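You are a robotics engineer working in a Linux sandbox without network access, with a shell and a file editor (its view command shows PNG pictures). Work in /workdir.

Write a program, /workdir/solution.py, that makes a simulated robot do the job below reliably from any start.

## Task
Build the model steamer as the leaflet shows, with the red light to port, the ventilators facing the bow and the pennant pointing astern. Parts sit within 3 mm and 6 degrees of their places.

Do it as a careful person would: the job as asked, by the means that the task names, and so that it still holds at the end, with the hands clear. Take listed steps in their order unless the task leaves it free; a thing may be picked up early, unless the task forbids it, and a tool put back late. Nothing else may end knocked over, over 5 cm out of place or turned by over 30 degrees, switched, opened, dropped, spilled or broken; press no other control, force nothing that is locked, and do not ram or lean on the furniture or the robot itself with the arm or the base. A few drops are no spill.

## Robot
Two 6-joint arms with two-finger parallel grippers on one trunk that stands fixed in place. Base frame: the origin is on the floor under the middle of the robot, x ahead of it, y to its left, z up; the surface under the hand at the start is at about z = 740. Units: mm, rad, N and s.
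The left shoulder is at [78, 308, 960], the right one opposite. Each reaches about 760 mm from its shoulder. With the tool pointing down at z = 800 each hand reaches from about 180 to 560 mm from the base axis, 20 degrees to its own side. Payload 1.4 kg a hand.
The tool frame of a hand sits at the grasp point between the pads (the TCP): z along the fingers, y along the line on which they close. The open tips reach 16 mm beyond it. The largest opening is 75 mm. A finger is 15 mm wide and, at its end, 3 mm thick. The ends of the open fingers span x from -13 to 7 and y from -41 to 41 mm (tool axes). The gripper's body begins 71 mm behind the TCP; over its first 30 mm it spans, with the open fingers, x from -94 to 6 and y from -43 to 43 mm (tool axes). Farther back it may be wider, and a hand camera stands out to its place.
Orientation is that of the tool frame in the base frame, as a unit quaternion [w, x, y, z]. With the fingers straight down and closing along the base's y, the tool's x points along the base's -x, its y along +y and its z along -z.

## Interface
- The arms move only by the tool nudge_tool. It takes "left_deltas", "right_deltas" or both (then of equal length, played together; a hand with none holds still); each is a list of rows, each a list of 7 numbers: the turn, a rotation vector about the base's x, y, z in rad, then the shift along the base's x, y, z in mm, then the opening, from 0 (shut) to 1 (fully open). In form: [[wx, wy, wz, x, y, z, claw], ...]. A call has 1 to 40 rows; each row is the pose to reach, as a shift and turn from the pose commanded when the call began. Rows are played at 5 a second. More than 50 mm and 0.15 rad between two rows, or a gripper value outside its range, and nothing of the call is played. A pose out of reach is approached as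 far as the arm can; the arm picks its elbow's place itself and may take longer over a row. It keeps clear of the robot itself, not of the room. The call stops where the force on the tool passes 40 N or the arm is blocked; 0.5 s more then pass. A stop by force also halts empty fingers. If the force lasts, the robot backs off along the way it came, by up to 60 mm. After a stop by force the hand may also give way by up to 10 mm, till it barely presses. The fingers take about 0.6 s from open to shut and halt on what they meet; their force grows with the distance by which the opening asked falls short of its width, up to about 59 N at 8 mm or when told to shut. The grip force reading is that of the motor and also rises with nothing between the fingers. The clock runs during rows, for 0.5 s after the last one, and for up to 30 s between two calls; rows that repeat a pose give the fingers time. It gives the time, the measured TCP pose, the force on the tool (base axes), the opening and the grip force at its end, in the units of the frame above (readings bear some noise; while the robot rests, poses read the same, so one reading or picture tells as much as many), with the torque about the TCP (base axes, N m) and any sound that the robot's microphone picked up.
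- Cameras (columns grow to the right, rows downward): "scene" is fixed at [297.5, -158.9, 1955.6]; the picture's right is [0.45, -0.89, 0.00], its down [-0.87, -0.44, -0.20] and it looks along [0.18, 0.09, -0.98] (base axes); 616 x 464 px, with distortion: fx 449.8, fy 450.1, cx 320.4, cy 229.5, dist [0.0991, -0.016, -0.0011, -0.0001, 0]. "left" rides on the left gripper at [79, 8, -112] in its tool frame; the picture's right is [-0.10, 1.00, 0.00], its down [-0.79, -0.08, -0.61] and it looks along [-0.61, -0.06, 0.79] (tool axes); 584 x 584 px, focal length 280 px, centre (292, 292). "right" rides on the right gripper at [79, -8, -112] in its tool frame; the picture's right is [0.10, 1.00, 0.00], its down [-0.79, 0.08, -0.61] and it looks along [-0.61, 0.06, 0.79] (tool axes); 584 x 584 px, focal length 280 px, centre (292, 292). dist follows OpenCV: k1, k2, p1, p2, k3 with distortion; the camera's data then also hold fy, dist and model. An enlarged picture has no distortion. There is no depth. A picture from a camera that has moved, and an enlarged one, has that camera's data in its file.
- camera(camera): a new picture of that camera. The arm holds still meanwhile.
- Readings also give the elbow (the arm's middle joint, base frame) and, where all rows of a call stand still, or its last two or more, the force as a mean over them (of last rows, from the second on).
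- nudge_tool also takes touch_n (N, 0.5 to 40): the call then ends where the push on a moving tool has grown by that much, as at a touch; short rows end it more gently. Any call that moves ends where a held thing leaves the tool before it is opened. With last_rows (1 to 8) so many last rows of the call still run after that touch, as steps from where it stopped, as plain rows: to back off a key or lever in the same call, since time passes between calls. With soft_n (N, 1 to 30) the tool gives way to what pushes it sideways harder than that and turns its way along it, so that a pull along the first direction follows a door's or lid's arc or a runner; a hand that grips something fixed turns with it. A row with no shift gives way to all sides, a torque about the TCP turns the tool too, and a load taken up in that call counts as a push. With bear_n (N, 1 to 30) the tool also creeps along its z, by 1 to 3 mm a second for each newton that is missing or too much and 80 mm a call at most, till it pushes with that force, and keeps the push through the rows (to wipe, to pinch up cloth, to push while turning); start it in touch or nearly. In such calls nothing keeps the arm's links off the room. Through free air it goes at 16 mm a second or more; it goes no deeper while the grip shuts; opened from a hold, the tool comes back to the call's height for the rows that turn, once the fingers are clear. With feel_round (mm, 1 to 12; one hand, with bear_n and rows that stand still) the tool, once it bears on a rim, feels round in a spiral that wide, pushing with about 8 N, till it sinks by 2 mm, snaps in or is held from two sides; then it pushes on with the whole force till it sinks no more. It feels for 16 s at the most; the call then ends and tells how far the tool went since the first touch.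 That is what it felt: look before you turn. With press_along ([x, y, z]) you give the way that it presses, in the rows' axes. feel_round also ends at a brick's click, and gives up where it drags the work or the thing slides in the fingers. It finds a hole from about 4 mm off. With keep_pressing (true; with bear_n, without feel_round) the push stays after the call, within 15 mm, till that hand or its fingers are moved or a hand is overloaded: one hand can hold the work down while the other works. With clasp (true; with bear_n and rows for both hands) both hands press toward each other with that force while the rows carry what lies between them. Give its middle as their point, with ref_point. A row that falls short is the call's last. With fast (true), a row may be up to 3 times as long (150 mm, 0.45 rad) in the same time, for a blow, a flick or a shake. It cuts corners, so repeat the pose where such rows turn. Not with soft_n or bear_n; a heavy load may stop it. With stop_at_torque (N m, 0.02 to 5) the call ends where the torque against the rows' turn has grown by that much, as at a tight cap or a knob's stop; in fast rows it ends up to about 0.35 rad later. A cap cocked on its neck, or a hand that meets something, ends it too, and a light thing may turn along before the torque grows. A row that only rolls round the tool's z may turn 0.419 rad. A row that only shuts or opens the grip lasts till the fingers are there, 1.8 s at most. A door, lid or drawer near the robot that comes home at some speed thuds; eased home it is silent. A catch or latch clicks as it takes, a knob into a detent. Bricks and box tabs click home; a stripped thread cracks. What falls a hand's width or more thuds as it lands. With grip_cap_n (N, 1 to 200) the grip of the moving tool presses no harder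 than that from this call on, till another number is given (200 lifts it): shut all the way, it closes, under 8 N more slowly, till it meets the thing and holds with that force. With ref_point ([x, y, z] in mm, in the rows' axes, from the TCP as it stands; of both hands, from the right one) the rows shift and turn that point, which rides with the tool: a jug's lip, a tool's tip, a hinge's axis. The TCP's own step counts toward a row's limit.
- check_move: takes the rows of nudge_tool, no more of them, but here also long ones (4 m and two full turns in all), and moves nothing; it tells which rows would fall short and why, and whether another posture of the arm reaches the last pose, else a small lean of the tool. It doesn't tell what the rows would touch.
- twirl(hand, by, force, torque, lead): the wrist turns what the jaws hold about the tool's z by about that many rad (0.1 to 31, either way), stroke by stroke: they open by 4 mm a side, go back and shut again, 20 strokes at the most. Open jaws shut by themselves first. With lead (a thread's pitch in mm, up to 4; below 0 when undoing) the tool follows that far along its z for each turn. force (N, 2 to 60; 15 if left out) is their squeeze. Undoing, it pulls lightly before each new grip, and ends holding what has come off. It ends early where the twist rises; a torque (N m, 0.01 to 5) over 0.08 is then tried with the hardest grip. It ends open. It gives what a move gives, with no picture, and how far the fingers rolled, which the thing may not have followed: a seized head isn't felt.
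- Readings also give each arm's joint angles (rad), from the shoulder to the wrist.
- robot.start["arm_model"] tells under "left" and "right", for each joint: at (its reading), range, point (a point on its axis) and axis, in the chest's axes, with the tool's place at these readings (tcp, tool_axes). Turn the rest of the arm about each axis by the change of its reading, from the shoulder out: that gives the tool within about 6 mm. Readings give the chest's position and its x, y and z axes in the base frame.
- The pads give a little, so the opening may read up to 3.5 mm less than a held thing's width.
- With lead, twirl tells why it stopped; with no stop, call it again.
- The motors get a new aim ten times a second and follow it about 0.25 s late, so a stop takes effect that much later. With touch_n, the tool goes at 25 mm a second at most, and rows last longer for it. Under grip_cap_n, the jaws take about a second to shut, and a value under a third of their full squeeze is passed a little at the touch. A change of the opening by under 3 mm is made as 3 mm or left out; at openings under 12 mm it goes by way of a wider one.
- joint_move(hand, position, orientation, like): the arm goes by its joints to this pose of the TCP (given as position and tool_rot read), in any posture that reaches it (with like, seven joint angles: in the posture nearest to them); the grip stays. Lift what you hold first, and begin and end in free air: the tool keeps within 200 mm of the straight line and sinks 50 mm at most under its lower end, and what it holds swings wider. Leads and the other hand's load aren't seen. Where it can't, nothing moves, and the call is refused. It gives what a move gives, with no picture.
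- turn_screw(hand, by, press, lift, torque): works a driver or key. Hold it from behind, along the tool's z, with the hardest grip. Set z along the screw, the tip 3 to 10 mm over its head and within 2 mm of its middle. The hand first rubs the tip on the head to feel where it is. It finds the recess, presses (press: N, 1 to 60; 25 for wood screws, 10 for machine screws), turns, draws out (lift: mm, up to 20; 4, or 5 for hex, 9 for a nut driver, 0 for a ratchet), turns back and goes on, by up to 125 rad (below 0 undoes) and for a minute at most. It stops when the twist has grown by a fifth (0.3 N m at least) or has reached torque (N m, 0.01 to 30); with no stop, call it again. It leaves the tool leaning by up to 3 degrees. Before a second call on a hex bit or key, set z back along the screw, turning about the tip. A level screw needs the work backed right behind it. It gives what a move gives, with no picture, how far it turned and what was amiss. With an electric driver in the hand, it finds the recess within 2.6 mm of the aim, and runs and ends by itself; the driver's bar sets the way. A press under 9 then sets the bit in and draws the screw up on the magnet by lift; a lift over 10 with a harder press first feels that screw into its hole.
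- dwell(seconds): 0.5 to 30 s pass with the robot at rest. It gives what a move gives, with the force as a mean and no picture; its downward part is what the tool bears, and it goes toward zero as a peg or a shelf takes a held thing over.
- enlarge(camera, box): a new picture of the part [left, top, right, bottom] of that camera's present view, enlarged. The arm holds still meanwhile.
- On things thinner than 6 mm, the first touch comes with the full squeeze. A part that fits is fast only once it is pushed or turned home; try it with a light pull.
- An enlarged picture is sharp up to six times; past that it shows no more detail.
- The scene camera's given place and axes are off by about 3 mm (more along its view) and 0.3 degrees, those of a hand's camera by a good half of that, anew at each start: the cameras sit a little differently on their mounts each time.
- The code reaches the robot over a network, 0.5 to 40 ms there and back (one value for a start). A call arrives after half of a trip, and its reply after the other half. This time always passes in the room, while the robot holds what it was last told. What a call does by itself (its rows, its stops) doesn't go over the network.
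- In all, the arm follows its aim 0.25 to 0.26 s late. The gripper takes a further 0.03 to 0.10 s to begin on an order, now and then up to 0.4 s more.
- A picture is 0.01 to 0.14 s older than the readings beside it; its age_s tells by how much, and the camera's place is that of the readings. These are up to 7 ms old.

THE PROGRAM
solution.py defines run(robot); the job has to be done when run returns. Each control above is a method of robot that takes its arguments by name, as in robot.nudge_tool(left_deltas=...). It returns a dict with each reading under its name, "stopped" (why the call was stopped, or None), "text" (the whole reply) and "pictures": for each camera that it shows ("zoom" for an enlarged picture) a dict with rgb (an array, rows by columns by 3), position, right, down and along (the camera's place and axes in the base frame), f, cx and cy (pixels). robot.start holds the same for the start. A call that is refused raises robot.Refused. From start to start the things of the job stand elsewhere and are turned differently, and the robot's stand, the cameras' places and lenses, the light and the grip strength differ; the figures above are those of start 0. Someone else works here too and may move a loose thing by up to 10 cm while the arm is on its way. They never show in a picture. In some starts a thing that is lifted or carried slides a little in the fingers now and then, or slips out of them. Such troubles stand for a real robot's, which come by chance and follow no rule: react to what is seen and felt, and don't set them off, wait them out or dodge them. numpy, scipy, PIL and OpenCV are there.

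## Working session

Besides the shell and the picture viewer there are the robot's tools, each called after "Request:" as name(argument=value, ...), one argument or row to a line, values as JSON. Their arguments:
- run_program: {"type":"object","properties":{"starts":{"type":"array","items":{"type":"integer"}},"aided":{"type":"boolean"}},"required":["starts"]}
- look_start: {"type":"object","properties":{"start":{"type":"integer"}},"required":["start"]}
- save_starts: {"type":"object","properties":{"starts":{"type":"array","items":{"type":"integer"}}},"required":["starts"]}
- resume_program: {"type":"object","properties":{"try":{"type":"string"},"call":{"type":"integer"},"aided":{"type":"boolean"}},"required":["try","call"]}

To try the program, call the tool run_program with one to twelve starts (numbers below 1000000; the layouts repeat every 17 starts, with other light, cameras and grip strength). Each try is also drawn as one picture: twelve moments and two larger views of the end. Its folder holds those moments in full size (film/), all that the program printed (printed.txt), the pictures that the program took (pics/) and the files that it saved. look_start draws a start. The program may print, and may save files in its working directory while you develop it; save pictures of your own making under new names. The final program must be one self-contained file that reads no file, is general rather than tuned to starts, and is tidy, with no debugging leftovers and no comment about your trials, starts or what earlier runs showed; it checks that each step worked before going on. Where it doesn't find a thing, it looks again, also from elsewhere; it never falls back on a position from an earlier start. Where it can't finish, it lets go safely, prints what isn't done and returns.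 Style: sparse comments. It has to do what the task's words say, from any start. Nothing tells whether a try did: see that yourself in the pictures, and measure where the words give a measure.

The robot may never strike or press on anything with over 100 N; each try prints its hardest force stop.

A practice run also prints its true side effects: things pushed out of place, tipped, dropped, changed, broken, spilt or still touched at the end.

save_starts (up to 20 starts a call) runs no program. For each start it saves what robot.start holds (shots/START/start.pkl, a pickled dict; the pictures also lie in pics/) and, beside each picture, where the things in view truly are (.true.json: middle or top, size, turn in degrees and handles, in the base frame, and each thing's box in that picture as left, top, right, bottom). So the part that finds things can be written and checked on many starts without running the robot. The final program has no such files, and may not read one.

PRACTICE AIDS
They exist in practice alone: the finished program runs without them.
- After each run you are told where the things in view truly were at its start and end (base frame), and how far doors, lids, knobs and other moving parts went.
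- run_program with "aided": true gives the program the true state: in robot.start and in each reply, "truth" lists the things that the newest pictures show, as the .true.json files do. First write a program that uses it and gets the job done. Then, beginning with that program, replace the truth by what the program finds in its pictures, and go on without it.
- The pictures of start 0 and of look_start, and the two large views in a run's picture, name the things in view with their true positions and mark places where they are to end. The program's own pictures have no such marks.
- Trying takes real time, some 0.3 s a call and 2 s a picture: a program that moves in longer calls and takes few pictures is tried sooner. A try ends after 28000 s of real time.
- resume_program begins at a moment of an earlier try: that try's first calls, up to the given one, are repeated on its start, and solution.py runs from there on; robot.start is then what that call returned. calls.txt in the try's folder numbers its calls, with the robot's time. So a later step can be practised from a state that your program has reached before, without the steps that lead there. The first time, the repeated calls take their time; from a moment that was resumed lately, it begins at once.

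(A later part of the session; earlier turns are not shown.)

```bash
cd /workdir && cat src/j_plan.py src/l_job.py
```

```text
# ---------------------------------------------------------------- choosing the hand, the grasp and where to change grasp

BACK = 45.0
HOVER = 22.0


class Station:
    """A pose in which a part can stay, how far it slides into it, and the cost of each arm and grasp there."""

    def __init__(self, T, lead=0.0, toll=0.0, step=None):
        self.T, self.lead, self.toll, self.step = T, lead, toll, step
        self.drop = 0.0 if step is None else np.clip(lead - 5, 0, 8)
        self.after = self
        self.exact, self.cost, self.turn, self.free = False, None, None, None


class Stop:
    """The part's pose at one end of a move, and how wide the hand opens there."""

    def __init__(self, part, station, grasps, arm, g):
        self.station, self.turn, self.free = station, part.kind.same[station.turn[arm, g]], station.free[arm, g]
        self.T, self.cost = station.T @ self.turn, station.cost[arm, g]
        self.opening = np.clip(grasps.width[g] + np.clip(self.free + 1.5, 4, 18), 13, OPEN)


class Move:
    def __init__(self, site, part, grasps, arm, g, start, goal, cost):
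        self.part, self.arm, self.grasp, self.width, self.cost = part, site.arms[arm], grasps.T[g], grasps.width[g], cost
        self.start, self.goal = (Stop(part, station, grasps, arm, g) for station in (start, goal))


def reach_cost(site, arm, Ts, station):
    """How awkward these tool poses are, with the ways to them along the fingers and from above."""
    spare = leeway(arm.solve(Ts))
    ok = spare > 1.5
    near = Ts[ok]
    back, raised = near @ pose((0, 0, -BACK)), arm.solve(pose((0, 0, station.lead + HOVER / 2)) @ near)
    least = np.min([spare[ok], leeway(arm.solve(back)) + 1, leeway(raised) + 1], 0)
    camera = near[:, 2, :3] @ arm.mount[:3, 3]
    from_trunk = site.hand.from_trunk(back)
    cost = np.full(spare.shape, np.inf)
    cost[ok] = np.where((least > 1.5) & (from_trunk > 0), 1 + near[:, 2, 2], np.inf)
    wishes = ((12, least, 6), (80, camera, 60), (30, from_trunk, 25), (66, np.nan_to_num(raised[:, 2]) / DEG, 10 if station.lead > 5 else 24))
    cost[ok] += sum((np.maximum(0, wanted - have) / unit) ** 2 for wanted, have, unit in wishes)
    return cost


def rate(site, part, station, grasps, room=None):
    """Fills in a station's costs; without the room, only the table or the mat counts as an obstacle."""
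    Ts = (station.T @ part.kind.same)[:, None] @ grasps.T
    floor = MAT_TOP - MAT_THICK if room else min(MAT_TOP, apply(station.T, part.shape.points)[:, 2].min())
    widths, free = np.ceil(grasps.width / 2) * 2, np.zeros(Ts.shape[:2])
    for width in np.unique(widths):
        some = Ts[:, widths == width]
        free[:, widths == width] = 3 * ((some[..., 2, :3] @ site.hand.corners(width + 2).T).min(-1) + some[..., 2, 3] + station.drop - floor)
    free[(part.kind.same[:, 2, 2] < 0) & (station.step is not None)] = 0
    costs = np.full((2, *free.shape), np.inf)
    for arm, cost in zip(site.arms, costs):
        cost[free > 1] = reach_cost(site, arm, Ts[free > 1], station)
    for width in np.unique(widths) if room else ():
        for back in (0, 15, BACK):
            wanted = np.isfinite(costs.min(0)) & (widths == width) & (free > 0.4)
            some = pose((0, 0, station.drop)) @ Ts[wanted] @ pose((0, 0, -back))
            free[wanted] = np.minimum(free[wanted], 0.1 * back + room.clearance(some, site.hand.points(width + 2), 3))
    costs += np.where(free > 0.4, (np.maximum(0, 12 - free) / 3.5) ** 2 + 4 * (free < 1), np.inf)
    for arm, cost in zip(site.arms, costs) if room else ():
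        cost[np.isfinite(cost)] += np.where(room.above(arm.limb(arm.solve(Ts[np.isfinite(cost)]))) > 0, 0, np.inf)
    station.cost, station.turn, station.exact = costs.min(1), costs.argmin(1), room is not None
    station.free = free[station.turn, np.arange(len(widths))]


def free_spots(site, kind, room, T, raised):
    """Stations where the part can lie as in the pose T, on the table or raised on the ship: the roomiest, well apart."""
    X, Y = (np.mgrid[-190:191:5.0, -30:1:5.0] if raised else np.mgrid[-480:481:15.0, -270:10:15.0]).reshape(2, -1)
    middle = apply(T, kind.mass_centre) * (1, 1, 0)
    places = apply(site.ship, np.c_[X, Y, 0 * X]) * (1, 1, 0)
    points = thinned(apply(T, kind.rim) * (1, 1, 0), kind.shape.radius / 6) - middle
    core = np.vstack([points * min(1.3, 0.3 + 14 / kind.shape.radius), box(-8, 8, -8, 8, 0, 0)])
    under = room.heights.ravel()[room.cells(places[:, None] + core)]
    places[:, 2] = under.max(1)
    places = places[(np.ptp(under, axis=1) < 0.5) & ((places[:, 2] > MAT_TOP + 1) == raised) & (places[:, 2] < MAT_TOP + 110)]
    if not len(places):
        return []
    spare = room.clearance(np.array([pose(place + UP) for place in places]), points, 100)
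    others = norm(places[:, None] - [p.middle() for p in site.parts], axis=2)
    spare += (spare > 19) * np.minimum(np.sort(others, 1)[:, 1], 90) / 5
    found = []
    for i in np.argsort(-spare):
        if spare[i] > 7 and len(found) < 12 and all(norm(places[i, :2] - other.T[:2, 3]) > 75 for other in found):
            found.append(Station(shifted(T, places[i] - middle), 0, ((38 - spare[i]) / 20) ** 2 + 4 * raised))
    return found


def stopovers(site, part, room, thorough):
    """Places where a part can be set down and taken again."""
    kind, found = part.kind, []
    turns = [pose(R=rz(a * DEG)) for a in range(0, 360, 30)]
    own = turns[:max(1, 12 // len(kind.same))]
    for T, lead, name in site.sockets(part.name) if kind.round or not kind.pegs_apart else []:
        if all(norm((T - other.T)[:2, 3]) > 8 for other in site.lying(part)):
            found += [Station(T @ turn, lead, (name != part.name) + (T[2, 3] > MAT_TOP + 30)) for turn in own]
    for k, rest in enumerate(kind.rests):
        tipping, on_end = kind.tipping(rest), abs(rest[2, 2]) > 0.99
        if (tipping < 10 * DEG and (on_end or not kind.round)) or (k and part.T[2, 2] > 0.75 and not thorough):
            continue
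        for T in [turn @ rest for turn in (own if on_end else turns)]:
            spots = free_spots(site, kind, room, T, False)
            spots += free_spots(site, kind, room, T, True) if thorough and not k else []
            for station in spots:
                station.toll += 3 * bool(k)
                rocks = thorough and tipping > 15 * DEG and (on_end or not kind.round) and station.T[2, 3] < MAT_TOP + 60
                found += [station, *(tipped(site, kind, station, tipping) if rocks else [])]
    return found


def tipped(site, kind, station, tipping):
    """Stations at which the part is let go on its edge, so that it rocks down onto its face."""
    found = []
    radials = [math.atan2(*(station.T[:3, 3] - arm.foot[:3, 3])[1::-1]) for arm in site.arms]
    ways = [a + b for a in radials for b in (0, math.pi)]
    if not kind.round:
        side = min(station.T[:3, :2].T, key=lambda axis: abs(axis[2]))
        ways = [math.atan2(side[1], side[0]) + k * math.pi / 2 for k in range(4)]
    for way in ways:
        move = twist(np.r_[rz(way)[:, 1] * min(0.6 * tipping, 22 * DEG), 0, 0, 0], station.T[:3, 3])
        rise = apply(station.T, kind.shape.points)[:, 2].min() - apply(move @ station.T, kind.shape.points)[:, 2].min()
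        found.append(Station(shifted(move @ station.T, UP * rise), 0, station.toll + 3))
        found[-1].after = station
    return found


def lead_of(site, part):
    """How far a part has to rise to come free."""
    rises = [T[2, 3] + lead - part.T[2, 3] for T, lead, _ in site.sockets(part.name) if norm((T - part.T)[:2, 3]) < 6]
    return max([0, *rises]) + 3


def cheapest(site, part, start, seat, stations, grasps, room, toll):
    """The first leg of the cheapest way from start to seat: where it ends, the arm and grasp, and the whole cost."""
    stations = [seat, *stations]
    after = [stations.index(station.after) for station in stations]
    tolls = np.array([toll + station.toll for station in stations])
    for _ in range(80):
        costs = np.array([station.cost for station in stations])
        value = np.r_[0, np.full(len(stations) - 1, np.inf)]
        for _ in range(4):
            onward = costs + value[:, None, None] + grasps.cost
            value[1:] = ((costs + onward.min(0)).min((1, 2))[after] + tolls)[1:]
        chain, here = [], start
        while here is not seat and len(chain) < 5:
            total = here.cost + onward
            k, *index = np.unravel_index(total.argmin(), total.shape)
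            chain.append((stations[k], index, total.min()))
            here = stations[k].after
        rough = {end for station, _, _ in chain for end in (station, station.after) if not end.exact}
        if np.isinf(chain[0][2]):
            break
        if not rough:
            return chain[0]
        for station in rough:
            rate(site, part, station, grasps, room)
    return None


def departure(site, part, room):
    """The grasps for a part and its present station; for a part in hand, that grasp is the only one there."""
    grasps, start = site.grasps(part), Station(part.T, lead_of(site, part))
    for k, arm in enumerate(site.arms):
        if arm.held is part:
            own = in_hand(arm)
            grasps = Grasps(own + list(zip(grasps.T, grasps.width, grasps.cost)))
            size = (2, len(grasps.cost))
            start.cost, start.turn, start.free = np.full(size, np.inf), np.zeros(size, int), np.zeros(size)
            start.cost[k, :len(own)] = 0
            return grasps, start
    rate(site, part, start, grasps, room)
    return grasps, start


def in_hand(arm):
    """The present grasp, also as if the part could be set down a little askew."""
    G = inv(arm.grip)
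    across = unit(G[:3, 1] * (1, 1, 0))
    most = 3 if arm.held.kind.pegs_apart else 6
    return [(pose(R=rotmat((a * across + b * np.cross(UP, across)) * DEG)) @ G, arm.width + 1, 0.15 * (a * a + b * b))
            for a in range(-most, most + 1, 3) for b in range(-most, most + 1, 3) if a * a + b * b < 1.3 * most ** 2]


def narrowed(grasps, stations):
    """The best grasps for each of these stations and a sample of the others; the stations keep only those."""
    rng = np.random.default_rng(0)
    keep = [rng.permutation(len(grasps.cost))[:150]]
    for row in (row for station in stations for row in station.cost + grasps.cost):
        good = np.argsort(row)[:np.isfinite(row).sum()]
        keep += [good[:15], rng.permutation(good[:400])[:45], rng.permutation(good)[:30]]
    keep = np.unique(np.concatenate(keep))
    for station in stations:
        station.cost, station.turn, station.free = (a[:, keep] for a in (station.cost, station.turn, station.free))
    return grasps.only(keep)


def plan(site, part, step):
    """The first move on the cheapest way of a part to its seat."""
    room, seat = site.room(but=part, step=step), Station(site.seat(step), LEAFLET[step][4], step=step)
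    grasps, start = departure(site, part, room)
    rate(site, part, seat, grasps, room)
    toll, least = 4 + 3 * site.stopovers[part.name], sum((s.cost + grasps.cost).min() for s in (start, seat))
    if np.isinf(least):
        return None
    best = cheapest(site, part, start, seat, [], grasps, room, toll)
    if best is None or best[2] > least + toll + 1:
        grasps = narrowed(grasps, [start, seat])
        for thorough in (False, True):
            stations = stopovers(site, part, room, thorough)
            for station in stations:
                rate(site, part, station, grasps)
            best = cheapest(site, part, start, seat, stations, grasps, room, toll) or best
            if best and best[2] < least + 2 * toll + 6:
                break
    return best and Move(site, part, grasps, *best[1], start, best[0], best[2])


def any_way_up(site, arm, room):
    """Stations at which the held part is let go just above the table, whichever way up it then is."""
    found = []
    for yaw, tilt in itertools.product(range(-60, 61, 30), (0, 25, 50)):
        T = tool((0, 0, 0), yaw * DEG, tilt * DEG)
        T[2, 3] = 2 - apply(T, site.carried(arm, OPEN))[:, 2].min()
        found += free_spots(site, arm.held.kind, room, T @ arm.grip, False)
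    for station in found:
        station.toll += 25
    return found


def plan_aside(site, part, away_from=None):
    """A move of a part to a free spot."""
    room = site.room(but=part)
    grasps, start = departure(site, part, room)
    grasps = narrowed(grasps, [start])
    stations = [station for station in stopovers(site, part, room, part.T[2, 2] < 0.75) if station.T[2, 3] < MAT_TOP + 70
                and (away_from is None or norm(station.T[:3, 3] - away_from) > 110 + part.shape.radius)
                and (part.refusals < 3 or not station.lead)]
    stations += [station for arm in site.arms if arm.held is part for station in any_way_up(site, arm, room)]
    for station in stations:
        rate(site, part, station, grasps)
    for _ in range(60 if stations else 0):
        totals = np.array([start.cost + station.cost + grasps.cost + station.toll for station in stations])
        k, *index = np.unravel_index(totals.argmin(), totals.shape)
        if stations[k].exact and np.isfinite(totals.min()):
            return Move(site, part, grasps, *index, start, stations[k], totals.min())
        rate(site, part, stations[k], grasps, room)
    return None


def revised(site, move):
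    """The move for the part as it really sits in the hand, down to the seat if there is room; None if it is too hard now."""
    part, old, k = move.part, move.goal.station, site.arms.index(move.arm)
    room, grasps, options = site.room(but=part, step=old.step), Grasps(in_hand(move.arm)), []
    for drop in {0.0, old.drop}:
        station = Station(old.T, old.lead, old.toll, old.step)
        station.drop, station.after = drop, old.after
        rate(site, part, station, grasps, room)
        costs = station.cost[k] + grasps.cost
        options.append(Move(site, part, grasps, k, costs.argmin(), station, station, costs.min() + 0.8 * bool(drop)))
    best = min(options, key=lambda option: option.cost)
    best.goal.cost = move.goal.cost
    return best if best.cost < move.goal.cost + 7 else None


# ---------------------------------------------------------------- the job


def scene_views(site):
    """Views of the fixed camera with both arms out of the way; the first call also finds the ship."""
    for arm in site.arms:
        site.park(arm)
    whole = Picture(site.robot.camera(camera='scene')['pictures']['scene'])
    if site.ship is None:
        ship, camera, support = find_ship(site, [whole])
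        note('ship', ship[:3, 3], round(yaw_of(ship) / DEG, 1), round(support, 2))  #D
        if support < 0.2:
            raise Trouble('the hull is not in sight')
        site.ship, site.scene = ship, camera @ inv(whole.T)
    whole.T, pics = site.scene @ whole.T, []
    for X in (-380, -20, 340):
        uv = whole.project(apply(site.ship, box(X - 200, X + 200, -300, 200, 0, 30)))[0]
        half = np.minimum(0.44 * (np.ptp(uv, axis=0) / whole.size).max(), 0.5) * whole.size
        centre = np.clip((uv.min(0) + uv.max(0)) / 2, half, whole.size - half)
        reply = site.robot.enlarge(camera='scene', box=[int(v) for v in (*(centre - half), *(centre + half))])
        pics.append(Picture(reply['pictures']['zoom']))
    fit = align(pics, [(shape, T) for shape, T in site.fixtures()], site.ship[:3, 3], spread(1, 8), [(site.belly, site.ship, 0.0)], 6)
    site.scene = inv(fit.move) @ site.scene if fit.support > 0.3 else site.scene
    for pic in pics:
        pic.T = site.scene @ pic.T
    return [View(site, pic) for pic in pics]


def hand_views(site, arm, place, distance, tilt, turn=0):
    """Views of a hand's camera over a place in the ship's axes."""
    room = site.room()
    try:
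        site.travel(arm, site.viewpoint(arm, apply(site.ship, place), distance, room, tilt, turn), room, OPEN)
    except (Trouble, site.robot.Refused):
        return []
    pics = [arm.shoot(), *[arm.enlarge(np.array([u, 0.25]) * arm.size, arm.size / 4) for u in (0.27, 0.73)]]
    if not arm.fingers_found:
        arm.fingers_found = find_fingers(site, arm, [pics[0], arm.zoom(arm.pose()[:3, 3], 52)])
        for pic in pics:
            arm.mount_picture(pic)
    orient(site, arm, pics)
    return [View(site, pic) for pic in pics]


def missing(site):
    names = [row[0] for row in LEAFLET]
    for part in site.parts:
        names.remove(part.name)
    return names


def survey(site):
    """Looks over the whole table, by turns from two sets of places, and finds the loose parts anew."""
    site.surveys += 1
    views = scene_views(site)
    spots = [((-110, -170, 0), 380, 0, 0), ((-380, -190, 0), 380, 0, 0), ((-370, 60, 0), 380, 15, 0), ((-60, 0, 85), 300, 45, 25)]
    if site.surveys % 2 == 0:
        spots = [((-60, -210, 0), 300, 15, -30), ((-270, -220, 0), 300, 10, 30), ((-460, -150, 0), 300, 10, -30),
                 ((-330, 90, 0), 320, 30, -30), ((-480, 70, 0), 320, 25, 20), ((-110, 30, 85), 300, 20, 0)]
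    for arm in site.arms:
        for (X, Y, Z), distance, tilt, turn in spots:
            views += hand_views(site, arm, (X * arm.side, Y, Z), distance, tilt, turn * arm.side)
        site.park(arm)
    site.former, site.mislaid = [part for part in site.parts if part.step is None], []
    site.parts = [part for part in site.parts if part.step is not None]
    doubtful = discover(site, views, missing(site))
    for part in site.former + [Part(find.name, site.kinds[find.name], find.T) for find in doubtful if site.surveys > 1]:
        taken = [p.middle() for p in site.parts] + site.struck.get(part.name, []) * (part not in site.former)
        if part.name in missing(site) and all(norm(part.middle() - place) > 15 for place in taken):
            site.parts.append(part)
            note('  kept', part.name, part in site.former, part.middle())  #D
    site.surveyed, site.former = True, []
    note('survey: missing', missing(site)); survey_truth(site)  #D


def look_around(site, name, place):
    """Looks for a missing part near a place, from several sides."""
    X, Y, Z = apply(inv(site.ship), place)
    arm, views, count = site.arms[0 if place[1] > 0 else 1], [], missing(site).count(name)
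    for arm, distance, tilt, turn in ((arm, 330, 10, 0), (arm, 280, 30, 35), (arm, 280, 30, -35), (arm.mate, 380, 30, 0)):
        if missing(site).count(name) >= max(count, 1):
            site.park(arm.mate)
            views += hand_views(site, arm, (X, Y, min(max(Z - 20, 0), 85)), distance, tilt, turn * arm.side)
            discover(site, views, [name])
    note('look_around: missing', missing(site))  #D


def search(site):
    """Looks for parts where they went missing, else everywhere."""
    if site.mislaid:
        look_around(site, *site.mislaid.pop())
    elif site.surveys < 8:
        survey(site)


def steady(site):
    """After a trouble: notes a part that has left the fingers, and lifts one that is still held."""
    for arm in site.arms:
        part = arm.held
        if part:
            part.T, part.refusals = arm.pose() @ arm.grip, part.refusals + 1
            with contextlib.suppress(Trouble, site.robot.Refused):
                arm.play([arm.aim] * 3, 0)
                arm.glide(shifted(arm.pose(), UP * (lead_of(site, part) + 10)))
            if arm.width < 2.5:
                site.strike_off(part)
                arm.held = None


def attempt(site, action, *arguments):
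    """Tells whether an action went through."""
    try:
        action(site, *arguments)
        return True
    except (Trouble, site.robot.Refused, ValueError) as trouble:
        note('TROUBLE', site.robot.n, trouble if not isinstance(trouble, ValueError) else traceback.format_exc())  #D
        steady(site)
        return False


def next_move(site, step):
    """The cheapest first move of a step, or one that clears the way for it."""
    parts = [part for part in site.parts if part.name == LEAFLET[step][0] and part.step is None]
    moves = [move for move in (plan(site, part, step) for part in parts) if move]
    if moves:
        return min(moves, key=lambda move: move.cost)
    for part in parts:
        others = [p for p in site.parts if p.step is None and p is not part]
        for other in sorted(others, key=lambda p: norm(p.middle() - part.middle()) - p.shape.radius)[:3]:
            move = norm(other.middle() - part.middle()) < other.shape.radius + 110 and plan_aside(site, other, part.middle())
            if move:
                return move
    return next(filter(None, (plan_aside(site, part, part.middle()) for part in parts)), None)


def next_move_in_hand(site, arm, step, move):
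    """The move for a held part: the one begun if it still does, else a new way to its seat, else one to set it down."""
    part = arm.held
    move = move and part.refusals < 2 and revised(site, move)
    if not move:
        site.failed[part.name].append(arm.grasp)
    wanted = step is not None and part.name == LEAFLET[step][0] and part.refusals < 2
    return move or wanted and plan(site, part, step) or plan_aside(site, part)


def carry_out(site, move, step):
    site.park(move.arm.mate, watching=True)
    note('STEP', step, 'n', site.robot.n, 'hold' if move.arm.held else 'pick', describe(site, move))  #D
    place(site, move) if move.arm.held else pick(site, move, step)


def done(site, step):
    return any(part.step == step for part in site.parts)


def do_step(site, step):
    """Tries until the step's part is seen on its seat."""
    name, move, unplanned = LEAFLET[step][0], None, 0
    site.stopovers[name], site.failed[name] = 0, []
    for _ in range(30):
        holder = next((arm for arm in site.arms if arm.held), None)
        loose = [part for part in site.parts if part.name == name and part.step is None]
        if done(site, step) or unplanned > 2:
            break
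        if not holder and not loose:
            attempt(site, search)
            continue
        move = next_move_in_hand(site, holder, step, move) if holder else next_move(site, step)
        if move is None:
            note('NO PLAN', name)  #D
            unplanned += 1
            for part in [] if holder else loose:
                site.strike_off(part)
        elif not attempt(site, carry_out, move, step) and not holder:
            site.failed[move.part.name].append(move.grasp)


def inspect(site, arm):
    """Looks over one half of the steamer; a part that is plainly off its seat counts as loose again."""
    room = site.room()
    site.park(arm.mate, watching=True)
    site.travel(arm, site.viewpoint(arm, apply(site.ship, (-70 * arm.side, 0, 130)), 260, room, 25), room, OPEN)
    for part in site.parts:
        mine = (site.ship[1, 3] - part.T[1, 3]) * arm.side < 0
        if mine and part.step is not None and all(row[1] != part.name and part.step for row in LEAFLET):
            T, fit, off = measure(site, arm, part, part.step)
            if fit.count > 30 and (fit.support < 0.25 or fit.support > 0.5 and off > 1.2):
                note('INSPECT: off', part.name)  #D
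                part.T, part.step = fit.move @ T, None


def build(site):
    """Takes the leaflet's stages in their order, and none before the last one is whole."""
    for stage in STAGES:
        for step in 2 * stage:
            do_step(site, step)
        if not all(done(site, step) for step in stage):
            return


def clear_hands(site):
    for arm in site.arms:
        for _ in range(6):
            move = arm.held and plan_aside(site, arm.held)
            if move:
                attempt(site, place, move)
        attempt(site, Site.park, arm)


def run(robot):
    site = Site(robot)
    if any(attempt(site, survey) for _ in range(3)):
        build(site)
        if not any(arm.held for arm in site.arms):
            for arm in site.arms:
                attempt(site, inspect, arm)
            build(site)
        clear_hands(site)
    undone = [row[0] for step, row in enumerate(LEAFLET) if not done(site, step)]
    print('Not in place: ' + ', '.join(undone) if undone else 'The steamer is built.')
```

```bash
cd /workdir && cat src/k_act.py src/zdev.py
```

```text
# ---------------------------------------------------------------- taking and setting a part


def look(site, arm, point, radius):
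    """A close picture of a point, after a wide one unless the arm has stood still since it found itself."""
    if arm.oriented:
        return [arm.zoom(point, radius)]
    pics = [arm.shoot(), arm.zoom(point, radius)]
    orient(site, arm, pics)
    return pics


def carrier_fit(site, arm, pic, carrier, point):
    """Fits what carries a part to a picture; gives the fit, if it is good, and the carrier's own doubt."""
    shape, T = carrier
    own = (vague(0.1, 0.2) if shape is site.slipway else vague(1, (2, 2, 0.4)) if shape is site.kinds['foremast'].shape
           else vague((0.3, 0.3, 1), (0.5, 0.5, 0.25)))
    fit = sight(arm, [pic], [carrier], point, own, [body for body in site.blockers() if body[0] is not shape], 2.5)
    mark('carrier', hand=arm.hand, support=fit.support, count=fit.count, x=motion(fit.move, point))  #D
    return fit if fit.support > 0.3 and fit.count > 20 else None, own


def look_by(site, arm, carrier, point, radius):
    """A close picture in which the carrier shows where it is believed to be; an empty list if it does not show."""
    pic = look(site, arm, point, radius)[-1]
    fit, _ = carrier_fit(site, arm, pic, carrier, point)
    if fit:
        pic.T = inv(fit.move) @ pic.T
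    return [pic] if fit or arm.oriented else []


def at_rest(kind, T, ground):
    """The nearest pose in which the part lies flat on the ground, if there is one."""
    ups = np.vstack([kind.same[:, :3, :3] @ rest[2, :3] for rest in kind.rests]) @ T[:3, :3].T
    up = ups[ups[:, 2].argmax()]
    turn = rotmat(unit(np.cross(up, UP)) * math.acos(min(1.0, up[2])))
    flat = laid(kind, (turn @ T[:3, :3])[None], apply(T, kind.shape.centre)[:2], ground)[0]
    return flat if up[2] > 0.9 and abs(apply(flat - T, kind.shape.centre)[2]) < 8 else None


def stances(site, part, T, ground):
    """Ways in which a part near a pose can really stand: the pose, a pivot, the doubt about that, and how likely it is."""
    middle, flat = apply(T, part.shape.centre), at_rest(part.kind, T, ground)
    found = [(T, middle, vague(4, 2.5), -0.08 if uneven(part.kind, T, ground) else -0.22)]
    if flat is not None:
        found.append((flat, middle, vague((0.2, 0.2, 6), (2.5, 2.5, 0.2)), 0.0))
    for socket, lead, owner in site.sockets(part.name):
        if norm((socket - T)[:3, 3]) < 12 and T[2, 2] > 0.9:
            pivot = socket[:3, 3] + UP * lead / 2
            found.append((pose(socket[:3, 3], rz(yaw_of(T))), pivot, vague((1, 1, 6), (0.4, 0.4, 0.3)), 0.03))
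            if part.name == 'flagstaff' != owner:
                found.append((pose(pivot, T[:3, :3]) @ pose(-UP * lead / 2), pivot, vague((4, 4, 6), (1, 1, 0.4)), 0.0))
    return found


def refit(site, arm, pics, part):
    """Finds a loose part afresh near where it was; if it is not there, it is struck off."""
    site.parts.remove(part)
    ground, view = site.room(surveyed=True), View(site, pics[-1])
    middle, eye, blockers = part.middle(), view.pic.T[:3, 3], site.blockers()
    view.cover([(p.shape, p.T) for p in site.lying()])
    starts = [part.T, *standing(site, [view], part.name, part.T[:3, 3]), *guesses(site, [view], part.kind, middle, middle - eye, ground)]
    best = max(refined(site, [view], part.name, starts), key=lambda find: (find.sure, find.score))
    found = min(best.T @ part.kind.same, key=lambda T: norm(T[:3, :3] - part.T[:3, :3]))
    options = [(T, pivot, own, bonus + extra) for near, extra in [(part.T, 0.04)] + [(found, 0.0)] * bool(best.sure)
               for T, pivot, own, bonus in stances(site, part, near, ground)]
    fits = [sight(arm, pics, [(part.shape, T)], pivot, own, blockers, 2.5, **ONE_PART) for T, pivot, own, _ in options]
    most = max(1, *[fit.count for fit in fits])
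    fit, (T, pivot, own, _) = max(zip(fits, options), key=lambda both: both[0].support * (both[0].count / most) ** 0.3 + both[1][3])
    mark('refit', name=part.name, sure=best.sure, fits=[(f.support, f.count, o[3]) for f, o in zip(fits, options)], support=fit.support)  #D
    if fit.support < (0.4 if best.sure else 0.55) or fit.count < 15:
        note('  refit', best.sure, round(fit.support, 2), fit.count)  #D
        site.strike_off(part)
        raise Trouble(f'the {part.name} is not where it was')
    part.T = accept(arm, pics, fit, pivot, own) @ T
    site.parts.append(part)


def held_fits(site, arm, pics):
    """Fits of the held part to its own hand's pictures, the likeliest first; each says how unlikely its slide is."""
    part, hand = arm.held, arm.pose()
    T, R, pivot = hand @ arm.grip, hand[:3, :3], apply(hand, (0, 0, 8))
    axes, blockers = np.kron(np.eye(2), R), site.blockers([part])
    down, pitch, roll = np.r_[0, 0, 0, unit(R[:, 1] * R[2, 1] - UP)], np.r_[R[:, 1], 0, 0, 0] * DEG, np.r_[R[:, 2], 0, 0, 0] * DEG
    spin = np.r_[T[:3, 2], np.cross(T[:3, 2], pivot - T[:3, 3])] * DEG * (not part.kind.round and not part.kind.pegs_apart)
    firm = axes @ arm.grip_doubt @ axes.T + vague(0.5, 0.25) + np.outer(spin, spin)
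    slid = firm + vague((2, 5, 2), (1.5, 0.3, 1.5), R) + 9 * np.outer(down, down) + 100 * np.outer(spin, spin)
    astray = firm + vague((15, 25, 15), (7, 1, 7), R)
    turn = min(6, 3 / norm(apply(T, part.shape.points) - pivot, axis=1).max() / DEG)

    def fitted(doubt, odds, start, reach=2.0):
        fit = align(pics, [(part.shape, T)], pivot, np.linalg.inv(doubt), blockers, reach, start, **ONE_PART)
        x = motion(fit.move, pivot)
        fit.cost, fit.doubt = odds + x @ np.linalg.solve(doubt, x) / 2, axes.T @ np.linalg.solve(np.eye(6) + doubt @ fit.info, doubt) @ axes
        fit.odds = odds  #D
        return fit
    starts = [*[k * down for k in (-3, 0, 3, 7)], *[k * turn * pitch for k in (-2, -1, 1, 2)], *[k * spin for k in (-24, -10, 10, 24) if spin.any()]]
    fits = [fitted(firm, 0, None), *[fitted(slid, 3, start) for start in starts]]
    most = max(fit.count for fit in fits)
    if max(fit.support for fit in fits) < 0.55 and fits[0].count > 50:
        starts = [a * pitch + k * down for a in (-45, -30, -18, -9, 0, 9, 18, 30, 45) for k in (-6, 0, 6, 12)]
        starts += [a * pitch + b * roll for a in (-15, 0, 15) for b in (-35, -18, 18, 35)]
        fits += [fitted(astray, 6, start, 3.0) for start in starts]
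    for fit in fits:
        fit.score = 30 * fit.support * min(1, fit.count / max(most, 60)) ** 0.5 * min(1, fits[0].count / 100) - fit.cost
    return sorted(fits, key=lambda fit: -fit.score), fits[0]


def fit_from_aside(site, arm, T, pics):
    """Corrects a held part's distance from its own camera by the other hand's picture."""
    hand = arm.pose()
    pivot = apply(hand, (0, 0, 8))
    away, pitch = np.r_[0, 0, 0, unit(pivot - arm.camera()[:3, 3])], np.r_[hand[:3, 1], 0, 0, 0] * DEG
    prior = np.linalg.inv(vague(0.5, 0.4) + 2.0 ** 2 * np.outer(away, away) + 1.5 ** 2 * np.outer(pitch, pitch))
    lever = norm(T[:3, 3] - pivot)
    starts = [k * away for k in (0, -2.5, 2.5, -5, 5)] + [k * pitch / (lever * DEG) for k in (-7, -3.5, 3.5, 7) if lever > 35]
    fits = [align(pics, [(arm.held.shape, T)], pivot, prior, site.blockers([arm.held]), 1.8, start, **ONE_PART) for start in starts]
    for fit in fits:
        fit.score = 30 * fit.support - motion(fit.move, pivot) @ prior @ motion(fit.move, pivot) / 2
    return max(fits, key=lambda fit: fit.score)


def find_held(site, arm, pics, aside=()):
    """Measures how the held part sits in the fingers; it is taken to have slid only where the pictures clearly say so."""
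    T = arm.pose() @ arm.grip
    fits, firm = held_fits(site, arm, pics)
    fit, side = fits[0], None
    if aside:
        some = [firm] if fit is firm and fit.support > 0.55 else [firm, *[other for other in fits[:5] if other is not firm]]
        sides = [fit_from_aside(site, arm, other.move @ T, aside) for other in some]
        weight = min(1, sides[0].count / 80)
        fit, side = max(zip(some, sides), key=lambda both: both[0].score + weight * both[1].score * min(1, both[1].count / max(sides[0].count, 1)))
        mark('aside', name=arm.held.name, support=side.support, count=side.count, x=motion(side.move, T[:3, 3]), overruled=fit is not fits[0])  #D
    confirmed = side is not None and side.support > 0.45 and side.count > 15
    x = motion(fit.move, apply(arm.pose(), (0, 0, 8))); R = arm.pose()[:3, :3]  #D
    mark('held', name=arm.held.name, support=fit.support, count=fit.count, x=np.r_[R.T @ x[:3] / DEG, R.T @ x[3:]], odds=fit.odds, first=firm.support)  #D
    if fit.support < 0.33 and fit.count > 30 and not confirmed:
        note('  held?', round(fit.support, 2), fit.count)  #D
        return False
    arm.held.T = (side.move if confirmed else np.eye(4)) @ fit.move @ T
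    arm.grip, arm.grip_doubt = inv(arm.pose()) @ arm.held.T, fit.doubt
    return True


def tolerance(turn, shift, R=np.eye(3)):
    """Scales an error so that these degrees and mm along the axes R count as one."""
    return np.kron(np.eye(2), R.T) / np.r_[np.broadcast_to(turn, 3) * DEG, np.broadcast_to(shift, 3)][:, None]


def exceeds(A, B, degrees, mm):
    change = gap(A, B)
    return norm(change[:3]) > degrees * DEG or norm(change[3:]) > mm


def let_go(arm, opening):
    if arm.held:
        arm.held.T, arm.held.refusals, arm.held = arm.pose() @ arm.grip, 0, None
    arm.play([arm.aim], opening)
    arm.glide(arm.pose() @ pose((0, 0, -BACK)))


def pick(site, move, step):
    """Takes the part, unless a close look shows that it lies otherwise than planned, or is home already."""
    arm, part = move.arm, move.part
    planned, rise = move.start.T @ move.grasp, move.start.station.lead
    site.travel(arm, arm.solve(planned @ pose((0, 0, -BACK))), site.room(), move.start.opening)
    refit(site, arm, look(site, arm, part.middle(), max(40, 1.15 * part.shape.radius)), part)
    truth(site, part, 'lying')  #D
    if part.name == LEAFLET[step][0] and not exceeds(part.T, site.seat(step), 360, 3) and seated(site, arm, part, step):
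        return
    T = part.T @ move.start.turn @ move.grasp
    slack = np.clip(move.start.free / 2, 2.5, 6) * (1 + part.changes / 2)
    if exceeds(planned, T, 1.5 * slack, slack) or leeway(arm.solve(T)) < 0:
        note('  changed', gap(planned, T) / (DEG, DEG, DEG, 1, 1, 1))  #D
        part.changes += 1
        return
    part.changes, spare = 0, (move.start.opening - move.width) / 2
    for back, within in ((24, (3, min(spare / 2, 2.5), 6)), (0, (1.8, min(spare / 1.5, 2.5), 1.8))):
        arm.glide(T @ pose((0, 0, -back)))
        arm.trim(np.eye(4), T @ pose((0, 0, -back)), tolerance(2.5, within, T[:3, :3]), 6)
    off = gap(np.eye(4), inv(T) @ arm.pose())
    if norm(off[3:]) > 5:
        let_go(arm, None)
        raise Trouble(f'the fingers did not get round the {part.name}')
    leaning = abs(move.grasp[2, 1]) > 0.08 and abs(T[2, 1]) > 0.08
    arm.play([arm.aim], 0, grip_cap_n=30 if leaning else 200)
    mark('pick', name=part.name, off=np.r_[off[:3] / DEG, off[3:]], width=arm.width, expected=move.width, lean=T[2, 1])  #D
    if arm.width < max(2.5, 0.6 * move.width - 2) or arm.width > move.width + 5:
        note('  width', arm.width)  #D
        let_go(arm, move.start.opening)
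        raise Trouble(f'the {part.name} is not between the fingers')
    off = gap(np.eye(4), inv(T) @ arm.pose()) * (0, 1, 0, 1, 0, 1)
    part.T = part.T @ move.start.turn
    arm.held, arm.grip = part, inv(move.grasp @ pose(off[3:], rotmat(off[:3])))
    arm.grip_doubt, before = vague((1.5, 2.5, 1.5), (1.2, 0.5, 1.2)), arm.pose()
    arm.grasp = move.grasp
    arm.glide(shifted(before, UP * (rise + HOVER)))
    middle = apply(arm.pose() @ arm.grip, part.shape.centre)
    if not find_held(site, arm, [arm.shoot(), arm.zoom(middle, max(30, part.shape.radius))]) and rise < 5:
        arm.follow([arm.solve(before)], 8.0, free=False)
        let_go(arm, move.start.opening)
        raise Trouble(f'the {part.name} cannot be made out in the fingers')


def aim_at(site, arm, station, goal):
    """Looks at the held part and at what is to carry it; gives the part's goal as now seen."""
    part = arm.held
    foot = apply(arm.pose(), arm.grip[:3, 3])
    top = min(part.shape.high[2], 80 if part.name in RACK_HOLES else 45)
    radius = max(38, norm(part.shape.high[:2]) + 12, (norm(foot - goal[:3, 3]) + top) / 2 + 8)
    middle = (goal[:3, 3] + foot + top * UP) / 2
    pics = look(site, arm, middle, radius)
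    if not station.lead:
        find_held(site, arm, pics)
        return goal
    shape, T = site.carrier(station.step) if station.step is not None else (site.slipway, site.ship)
    entry = goal[:3, 3] + UP * station.lead
    fit, own = carrier_fit(site, arm, pics[-1], (shape, T), entry)
    if not fit and not arm.oriented:
        raise Trouble('the ship cannot be made out')
    move = accept(arm, pics, fit, entry, own) if fit else np.eye(4)
    if not find_held(site, arm, pics, look_by(site, arm.mate.onlooker(), (shape, move @ T), middle, min(radius, 60))):
        raise Trouble(f'the {part.name} cannot be made out in the fingers')
    return pose(goal[:3, 3] + apply(move, entry) - entry, move[:3, :3] @ goal[:3, :3])


class Search:
    """Where the seat may really lie, about the place where it was seen."""

    def __init__(self, ray):
        self.spots = np.mgrid[-6:6.1:0.5, -6:6.1:0.5].reshape(2, -1).T
        along = self.spots @ ray
        self.chance = (1 + (along / 2.2) ** 2 + ((self.spots ** 2).sum(1) - along ** 2) / 1.7 ** 2) ** -2.5
        self.catch = np.exp(-(norm(self.spots[:, None] - self.spots, axis=2) / 1.7) ** 2)

    def best(self):
        return np.r_[self.spots[(self.catch @ self.chance).argmax()], 0]

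    def missed(self, spot):
        self.chance *= 1 - 0.8 * np.exp(-(norm(self.spots - spot, axis=1) / 1.4) ** 4)


def insert(site, move, planned):
    """Brings the held part onto its pegs or into its hole; where it rests on them, it lifts and tries beside."""
    arm, kind, station = move.arm, move.part.kind, move.goal.station
    lead, grip, goal, search = station.lead, arm.grip, planned, None
    spin = 20 if kind.round else 50 / kind.pegs_apart if kind.pegs_apart else 1.5
    in_hole = move.part.name in RACK_HOLES

    def foot():
        return apply(arm.pose(), arm.grip[:3, 3])

    def height():
        return foot()[2] - goal[2, 3]

    def entered(depth, within):
        return height() < lead - depth and norm((foot() - goal[:3, 3])[:2]) < within
    for attempt in range(10):
        if attempt % 3 == 0 or exceeds(grip, arm.grip, 4, 5):
            arm.glide(shifted(goal, UP * (lead + 9)) @ inv(arm.grip))
            goal = aim_at(site, arm, station, planned)
        if exceeds(grip, arm.grip, 7, 9):
            arm.glide(shifted(arm.pose(), UP * HOVER))
            return False
        search = search or Search(unit((goal - arm.camera())[:2, 3]))
        if height() < lead + 3:
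            arm.follow([arm.lowered(height() - lead - 8)], 4.0)
        slope = arm.jacobian(foot())[3:, 1]
        slope /= slope[2]
        within = tolerance((2, 2, spin), (0.7, 0.7, 4))
        within[3:5, 5] = -slope[:2] / 0.7
        n = site.robot.n  #D
        arm.trim(arm.grip, shifted(goal, UP * (lead - 1) + slope * 9 + search.best()), within, 8)
        landing = (foot() - goal[:3, 3] - slope * (height() - lead + 1))[:2]
        e0, n = gap(goal, arm.pose() @ arm.grip), site.robot.n - n  #D
        truth(site, move.part, 'hover', arm)  #D
        arm.press(arm.lowered(height() - lead + 7), foot(), 2.0, 1.6 if attempt else 0.8)
        e1 = gap(goal, arm.pose() @ arm.grip)  #D
        mark('peck', name=move.part.name, step=station.step, attempt=attempt, lead=lead, aside=search.best(), landing=landing, e0=e0, e1=e1, trims=n, q=arm.q, goal=goal)  #D
        note(f'  peck {attempt} n{n} lead {lead} land', landing.round(1), 'rot', (e0[:3] / DEG).round(1), f'h {e0[5]:.0f} ->', e1[3:].round(1))  #D
        if entered(2.5, 5):
            for _ in range(2 + int(lead / 20)):
                q = arm.solve(pose(foot() + UP * max(station.drop - 1 - height(), -15), goal[:3, :3]) @ inv(arm.grip))
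                if height() > station.drop + 3 and leeway(q) > -4:
                    arm.press(q, foot(), 1.5, 0.8)
            e3 = gap(goal, arm.pose() @ arm.grip)  #D
            deep = in_hole and height() < lead - 9
            goal = aim_at(site, arm, station, planned)
            note(f'  in drop {station.drop} h {e3[5]:.1f} seen', (gap(goal, arm.pose() @ arm.grip) / (DEG, DEG, DEG, 1, 1, 1)).round(1))  #D
            if entered(9, 11) if deep else entered(3.6, 3) and tilt_of(arm.pose() @ arm.grip) < 12 * DEG:
                return True
            arm.glide(shifted(arm.pose(), UP * (lead + 9 - height())))
        search.missed(landing)
    move.part.refusals += 1
    raise Trouble(f'the {move.part.name} does not go home')


def measure(site, arm, part, step):
    """Fits a part to its seat in a picture from each hand; gives the seat, the fit and how far off the part is."""
    T = min(site.seat(step) @ part.kind.same, key=lambda T: norm(T[:3, :3] - part.T[:3, :3]))
    foot, middle, lead = T[:3, 3], apply(T, part.shape.centre), LEAFLET[step][4]
    pics = [pic for eye in (arm, arm.mate.onlooker()) for pic in look_by(site, eye, site.carrier(step), middle, max(38, 1.1 * part.shape.radius))]
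    if not pics:
        raise Trouble('the ship cannot be made out')
    prior = spread((1.5, 1.5, 1.5 if part.kind.pegs_apart else 8), (0.8, 0.8, 3))
    starts = [np.zeros(6), *[np.r_[0, 0, 0, UP * h] for h in (3, min(6, lead), min(12, lead))]]
    starts += [np.r_[UP * a * DEG, 0, 0, 0] for a in (-30, -12, 12, 30) if len(part.kind.same) == 1 and not part.kind.pegs_apart]
    fits = [align(pics, [(part.shape, T)], foot, prior, site.blockers([part]), 2.0, start, **ONE_PART) for start in starts]
    fit = max(fits, key=lambda fit: fit.support * fit.count ** 0.25 * (1.06 if fit is fits[0] else 1))
    off = motion(fit.move, foot)
    mark('seated', name=part.name, step=step, support=fit.support, count=fit.count, off=off, cams=[pic.T for pic in pics], T=T)  #D
    note(f'  seated {part.name} sup {fit.support:.2f} n {fit.count} v{len(pics)}', (off / (DEG, DEG, DEG, 1, 1, 1)).round(1))  #D
    return T, fit, max(norm(off[3:]) / 2.3, norm(off[:2]) / (4.5 * DEG), abs(off[2]) / (4 * DEG) * (not part.kind.round))


def seated(site, arm, part, step):
    """Tells whether a part is seen home on its seat and turned the right way, and notes that."""
    T, fit, off = measure(site, arm, part, step)
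    clear = fit.support > 0.36 and fit.count > 15
    part.T, part.step = (T, step) if clear and off < 1 else (fit.move @ T if clear else part.T, None)
    note('  NOT home') if part.step is None else 0  #D
    return part.step is not None


def place(site, move):
    """Carries the held part to the move's goal and leaves it there, unless it has slid and needs a new plan."""
    arm, part, station = move.arm, move.part, move.goal.station
    planned, grip = move.goal.T @ move.grasp @ arm.grip, arm.grip
    site.travel(arm, arm.solve(shifted(planned, UP * (station.lead + HOVER)) @ inv(arm.grip)), site.room())
    goal = aim_at(site, arm, station, planned)
    if exceeds(grip, arm.grip, 3, 3.5):
        note('  slid', gap(grip, arm.grip) / (DEG, DEG, DEG, 1, 1, 1))  #D
        return
    if not station.lead:
        arm.glide(shifted(goal, UP * 5) @ inv(arm.grip))
        arm.trim(arm.grip, shifted(goal, UP * 5), tolerance((2, 2, 5), (3, 3, 2.5)), 4)
        arm.follow([arm.lowered(gap(goal, arm.pose() @ arm.grip)[5] + 2.5)], 2.5, free=False)
    elif not insert(site, move, planned):
        return
    let_go(arm, move.goal.opening)
    if station.step is None:
        site.stopovers[part.name] += 1
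        part.T = shifted(station.after.T @ move.goal.turn, (part.T - goal)[:3, 3] * (1, 1, 0) * (not station.lead))
    else:
        part.T = move.goal.T
        seated(site, arm, part, station.step)
        truth(site, part, 'placed')  #D
import pickle, time, traceback
np.set_printoptions(suppress=True, precision=2, linewidth=200)
LOG = []; SITE = []; RNG = np.random.default_rng(); CAP = 1500
_NOTES = open('notes.txt', 'w')
def note(*a):
    print(*a, file=_NOTES, flush=True)
def watch(site): SITE.append(site)
def snapshot():
    if not SITE: return None
    s = SITE[0]
    return dict(ship=s.ship, scene=s.scene, surveyed=s.surveyed, parts=[(p.name, p.T.copy(), p.step) for p in s.parts],
                arms=[dict(error=a.error.copy(), cov=a.cov.copy(), q=a.q.copy(), lost=a.lost, width=a.width, mount=a.mount, grip=a.grip, grip_doubt=a.grip_doubt,
                           held=s.parts.index(a.held) if a.held in s.parts else None) for a in s.arms])
class Logged:
    def __init__(s, robot):
        s._r = robot; s.start = robot.start; s.truth = {}; s.t = 0; s.n = 0; s.npic = 0; s.Refused = robot.Refused; s.all = []
        s.see(robot.start)
    def see(s, r):
        if 'truth' in r:
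            s.truth = r['truth']
            if s.n < 60: s.all += [t for t in r['truth'] if not any(o['name'] == t['name'] and math.dist(o['centre'], t['centre']) < 8 for o in s.all)]
        s.t = r.get('t', s.t)
    def __getattr__(s, name):
        def call(**kw):
            snap = snapshot() if name in ('camera', 'enlarge') else None
            r = getattr(s._r, name)(**kw)
            s.see(r); s.n += 1
            if r.get('pictures'): s.npic += 1
            LOG.append(dict(call=name, kw=kw, n=s.n, snap=snap, pics=list(r.get('pictures') or {}), r={k: v for k, v in r.items() if k not in ('pictures', 'text')}))
            if r.get('stopped'): note('   STOP', s.n, name, r['stopped'])
            if s.n > CAP: raise KeyboardInterrupt('too many calls')
            return r
        return call
def mark(tag, **kw):
    LOG.append(dict(call='mark', tag=tag, pics=[], at=SITE[0].robot.n, **kw))
NAMES={'long saloon':'saloon','brass binnacle':'binnacle','red side light':'red light','green side light':'green light','cowl ventilator':'ventilator','lookout barrel':'lamp'}
def true_ship(site):
    fm=[t for t in site.robot.all if t['name']=='foremast']
    return pose((fm[0]['centre'][0]+240,fm[0]['centre'][1]+230,750),rz(-math.pi/2)) if fm else None
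def truth(site, part, tag, arm=None, pool=None):
    ts=[t for t in (pool or site.robot.truth or []) if NAMES.get(t['name'],t['name'])==part.name]
    S=true_ship(site)
    if not ts or S is None: return
    T=inv(site.ship)@(arm.pose()@arm.grip if arm else part.T);mid=apply(T,part.shape.centre)
    t=min(ts,key=lambda t:norm(apply(inv(S),t['centre'])-mid));c=apply(inv(S),t['centre'])
    dy=0 if part.kind.round or t['tilt']>20 else wrap((t['yaw']*DEG+math.pi/2+math.pi*(part.name=='flagstaff')-yaw_of(T))*len(part.kind.same))/len(part.kind.same)/DEG
    mark('truth',name=part.name,what=tag,d=c-mid,dy=dy,tilt=t['tilt'])
    if norm(c-mid)>(4 if tag=='survey' else 2.5) or abs(dy)>(8 if tag=='survey' else 3) or abs(t['tilt']-tilt_of(T)/DEG)>(8 if tag=='survey' else 3):
        note(f'   truth-belief {tag} {part.name}',(c-mid).round(1),f"dyaw {dy:.0f} tilt {t['tilt']}/{tilt_of(T)/DEG:.0f} at",c.round())
def survey_truth(site):
    if site.robot.n<70:
        for p in site.parts: truth(site,p,'survey',pool=site.robot.all)
def describe(site,m):
    G=m.grasp;a=m.arm;T0=m.start.T@G;T1=m.goal.T@G
    return f"{m.part.name} {a.hand[0]} w{m.width:.0f} t{180-tilt_of(T0)/DEG:.0f}>{180-tilt_of(T1)/DEG:.0f} ln{math.asin(T1[2,1])/DEG:.0f} e{a.solve(T0)[2]/DEG:.0f}/{a.solve(T1)[2]/DEG:.0f} fr{m.start.free:.0f}/{m.goal.free:.0f} c{m.cost:.0f}"+('' if m.goal.station.step is not None else f' ->{apply(inv(site.ship),m.goal.T[:3,3]).round()}t{tilt_of(m.goal.T)/DEG:.0f}')
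_run = run
def run(robot):
    robot = Logged(robot); t0 = time.process_time()
    try:
        (globals().get('main') or _run)(robot)
    except BaseException:
        print(traceback.format_exc()[-700:]); note(traceback.format_exc())
    print('calls', robot.n, 'pics', robot.npic, 't', robot.t, 'cpu', round(time.process_time() - t0), 'MB', __import__('resource').getrusage(0).ru_maxrss // 1024)
    pickle.dump(LOG, open('log.pkl', 'wb'))
```

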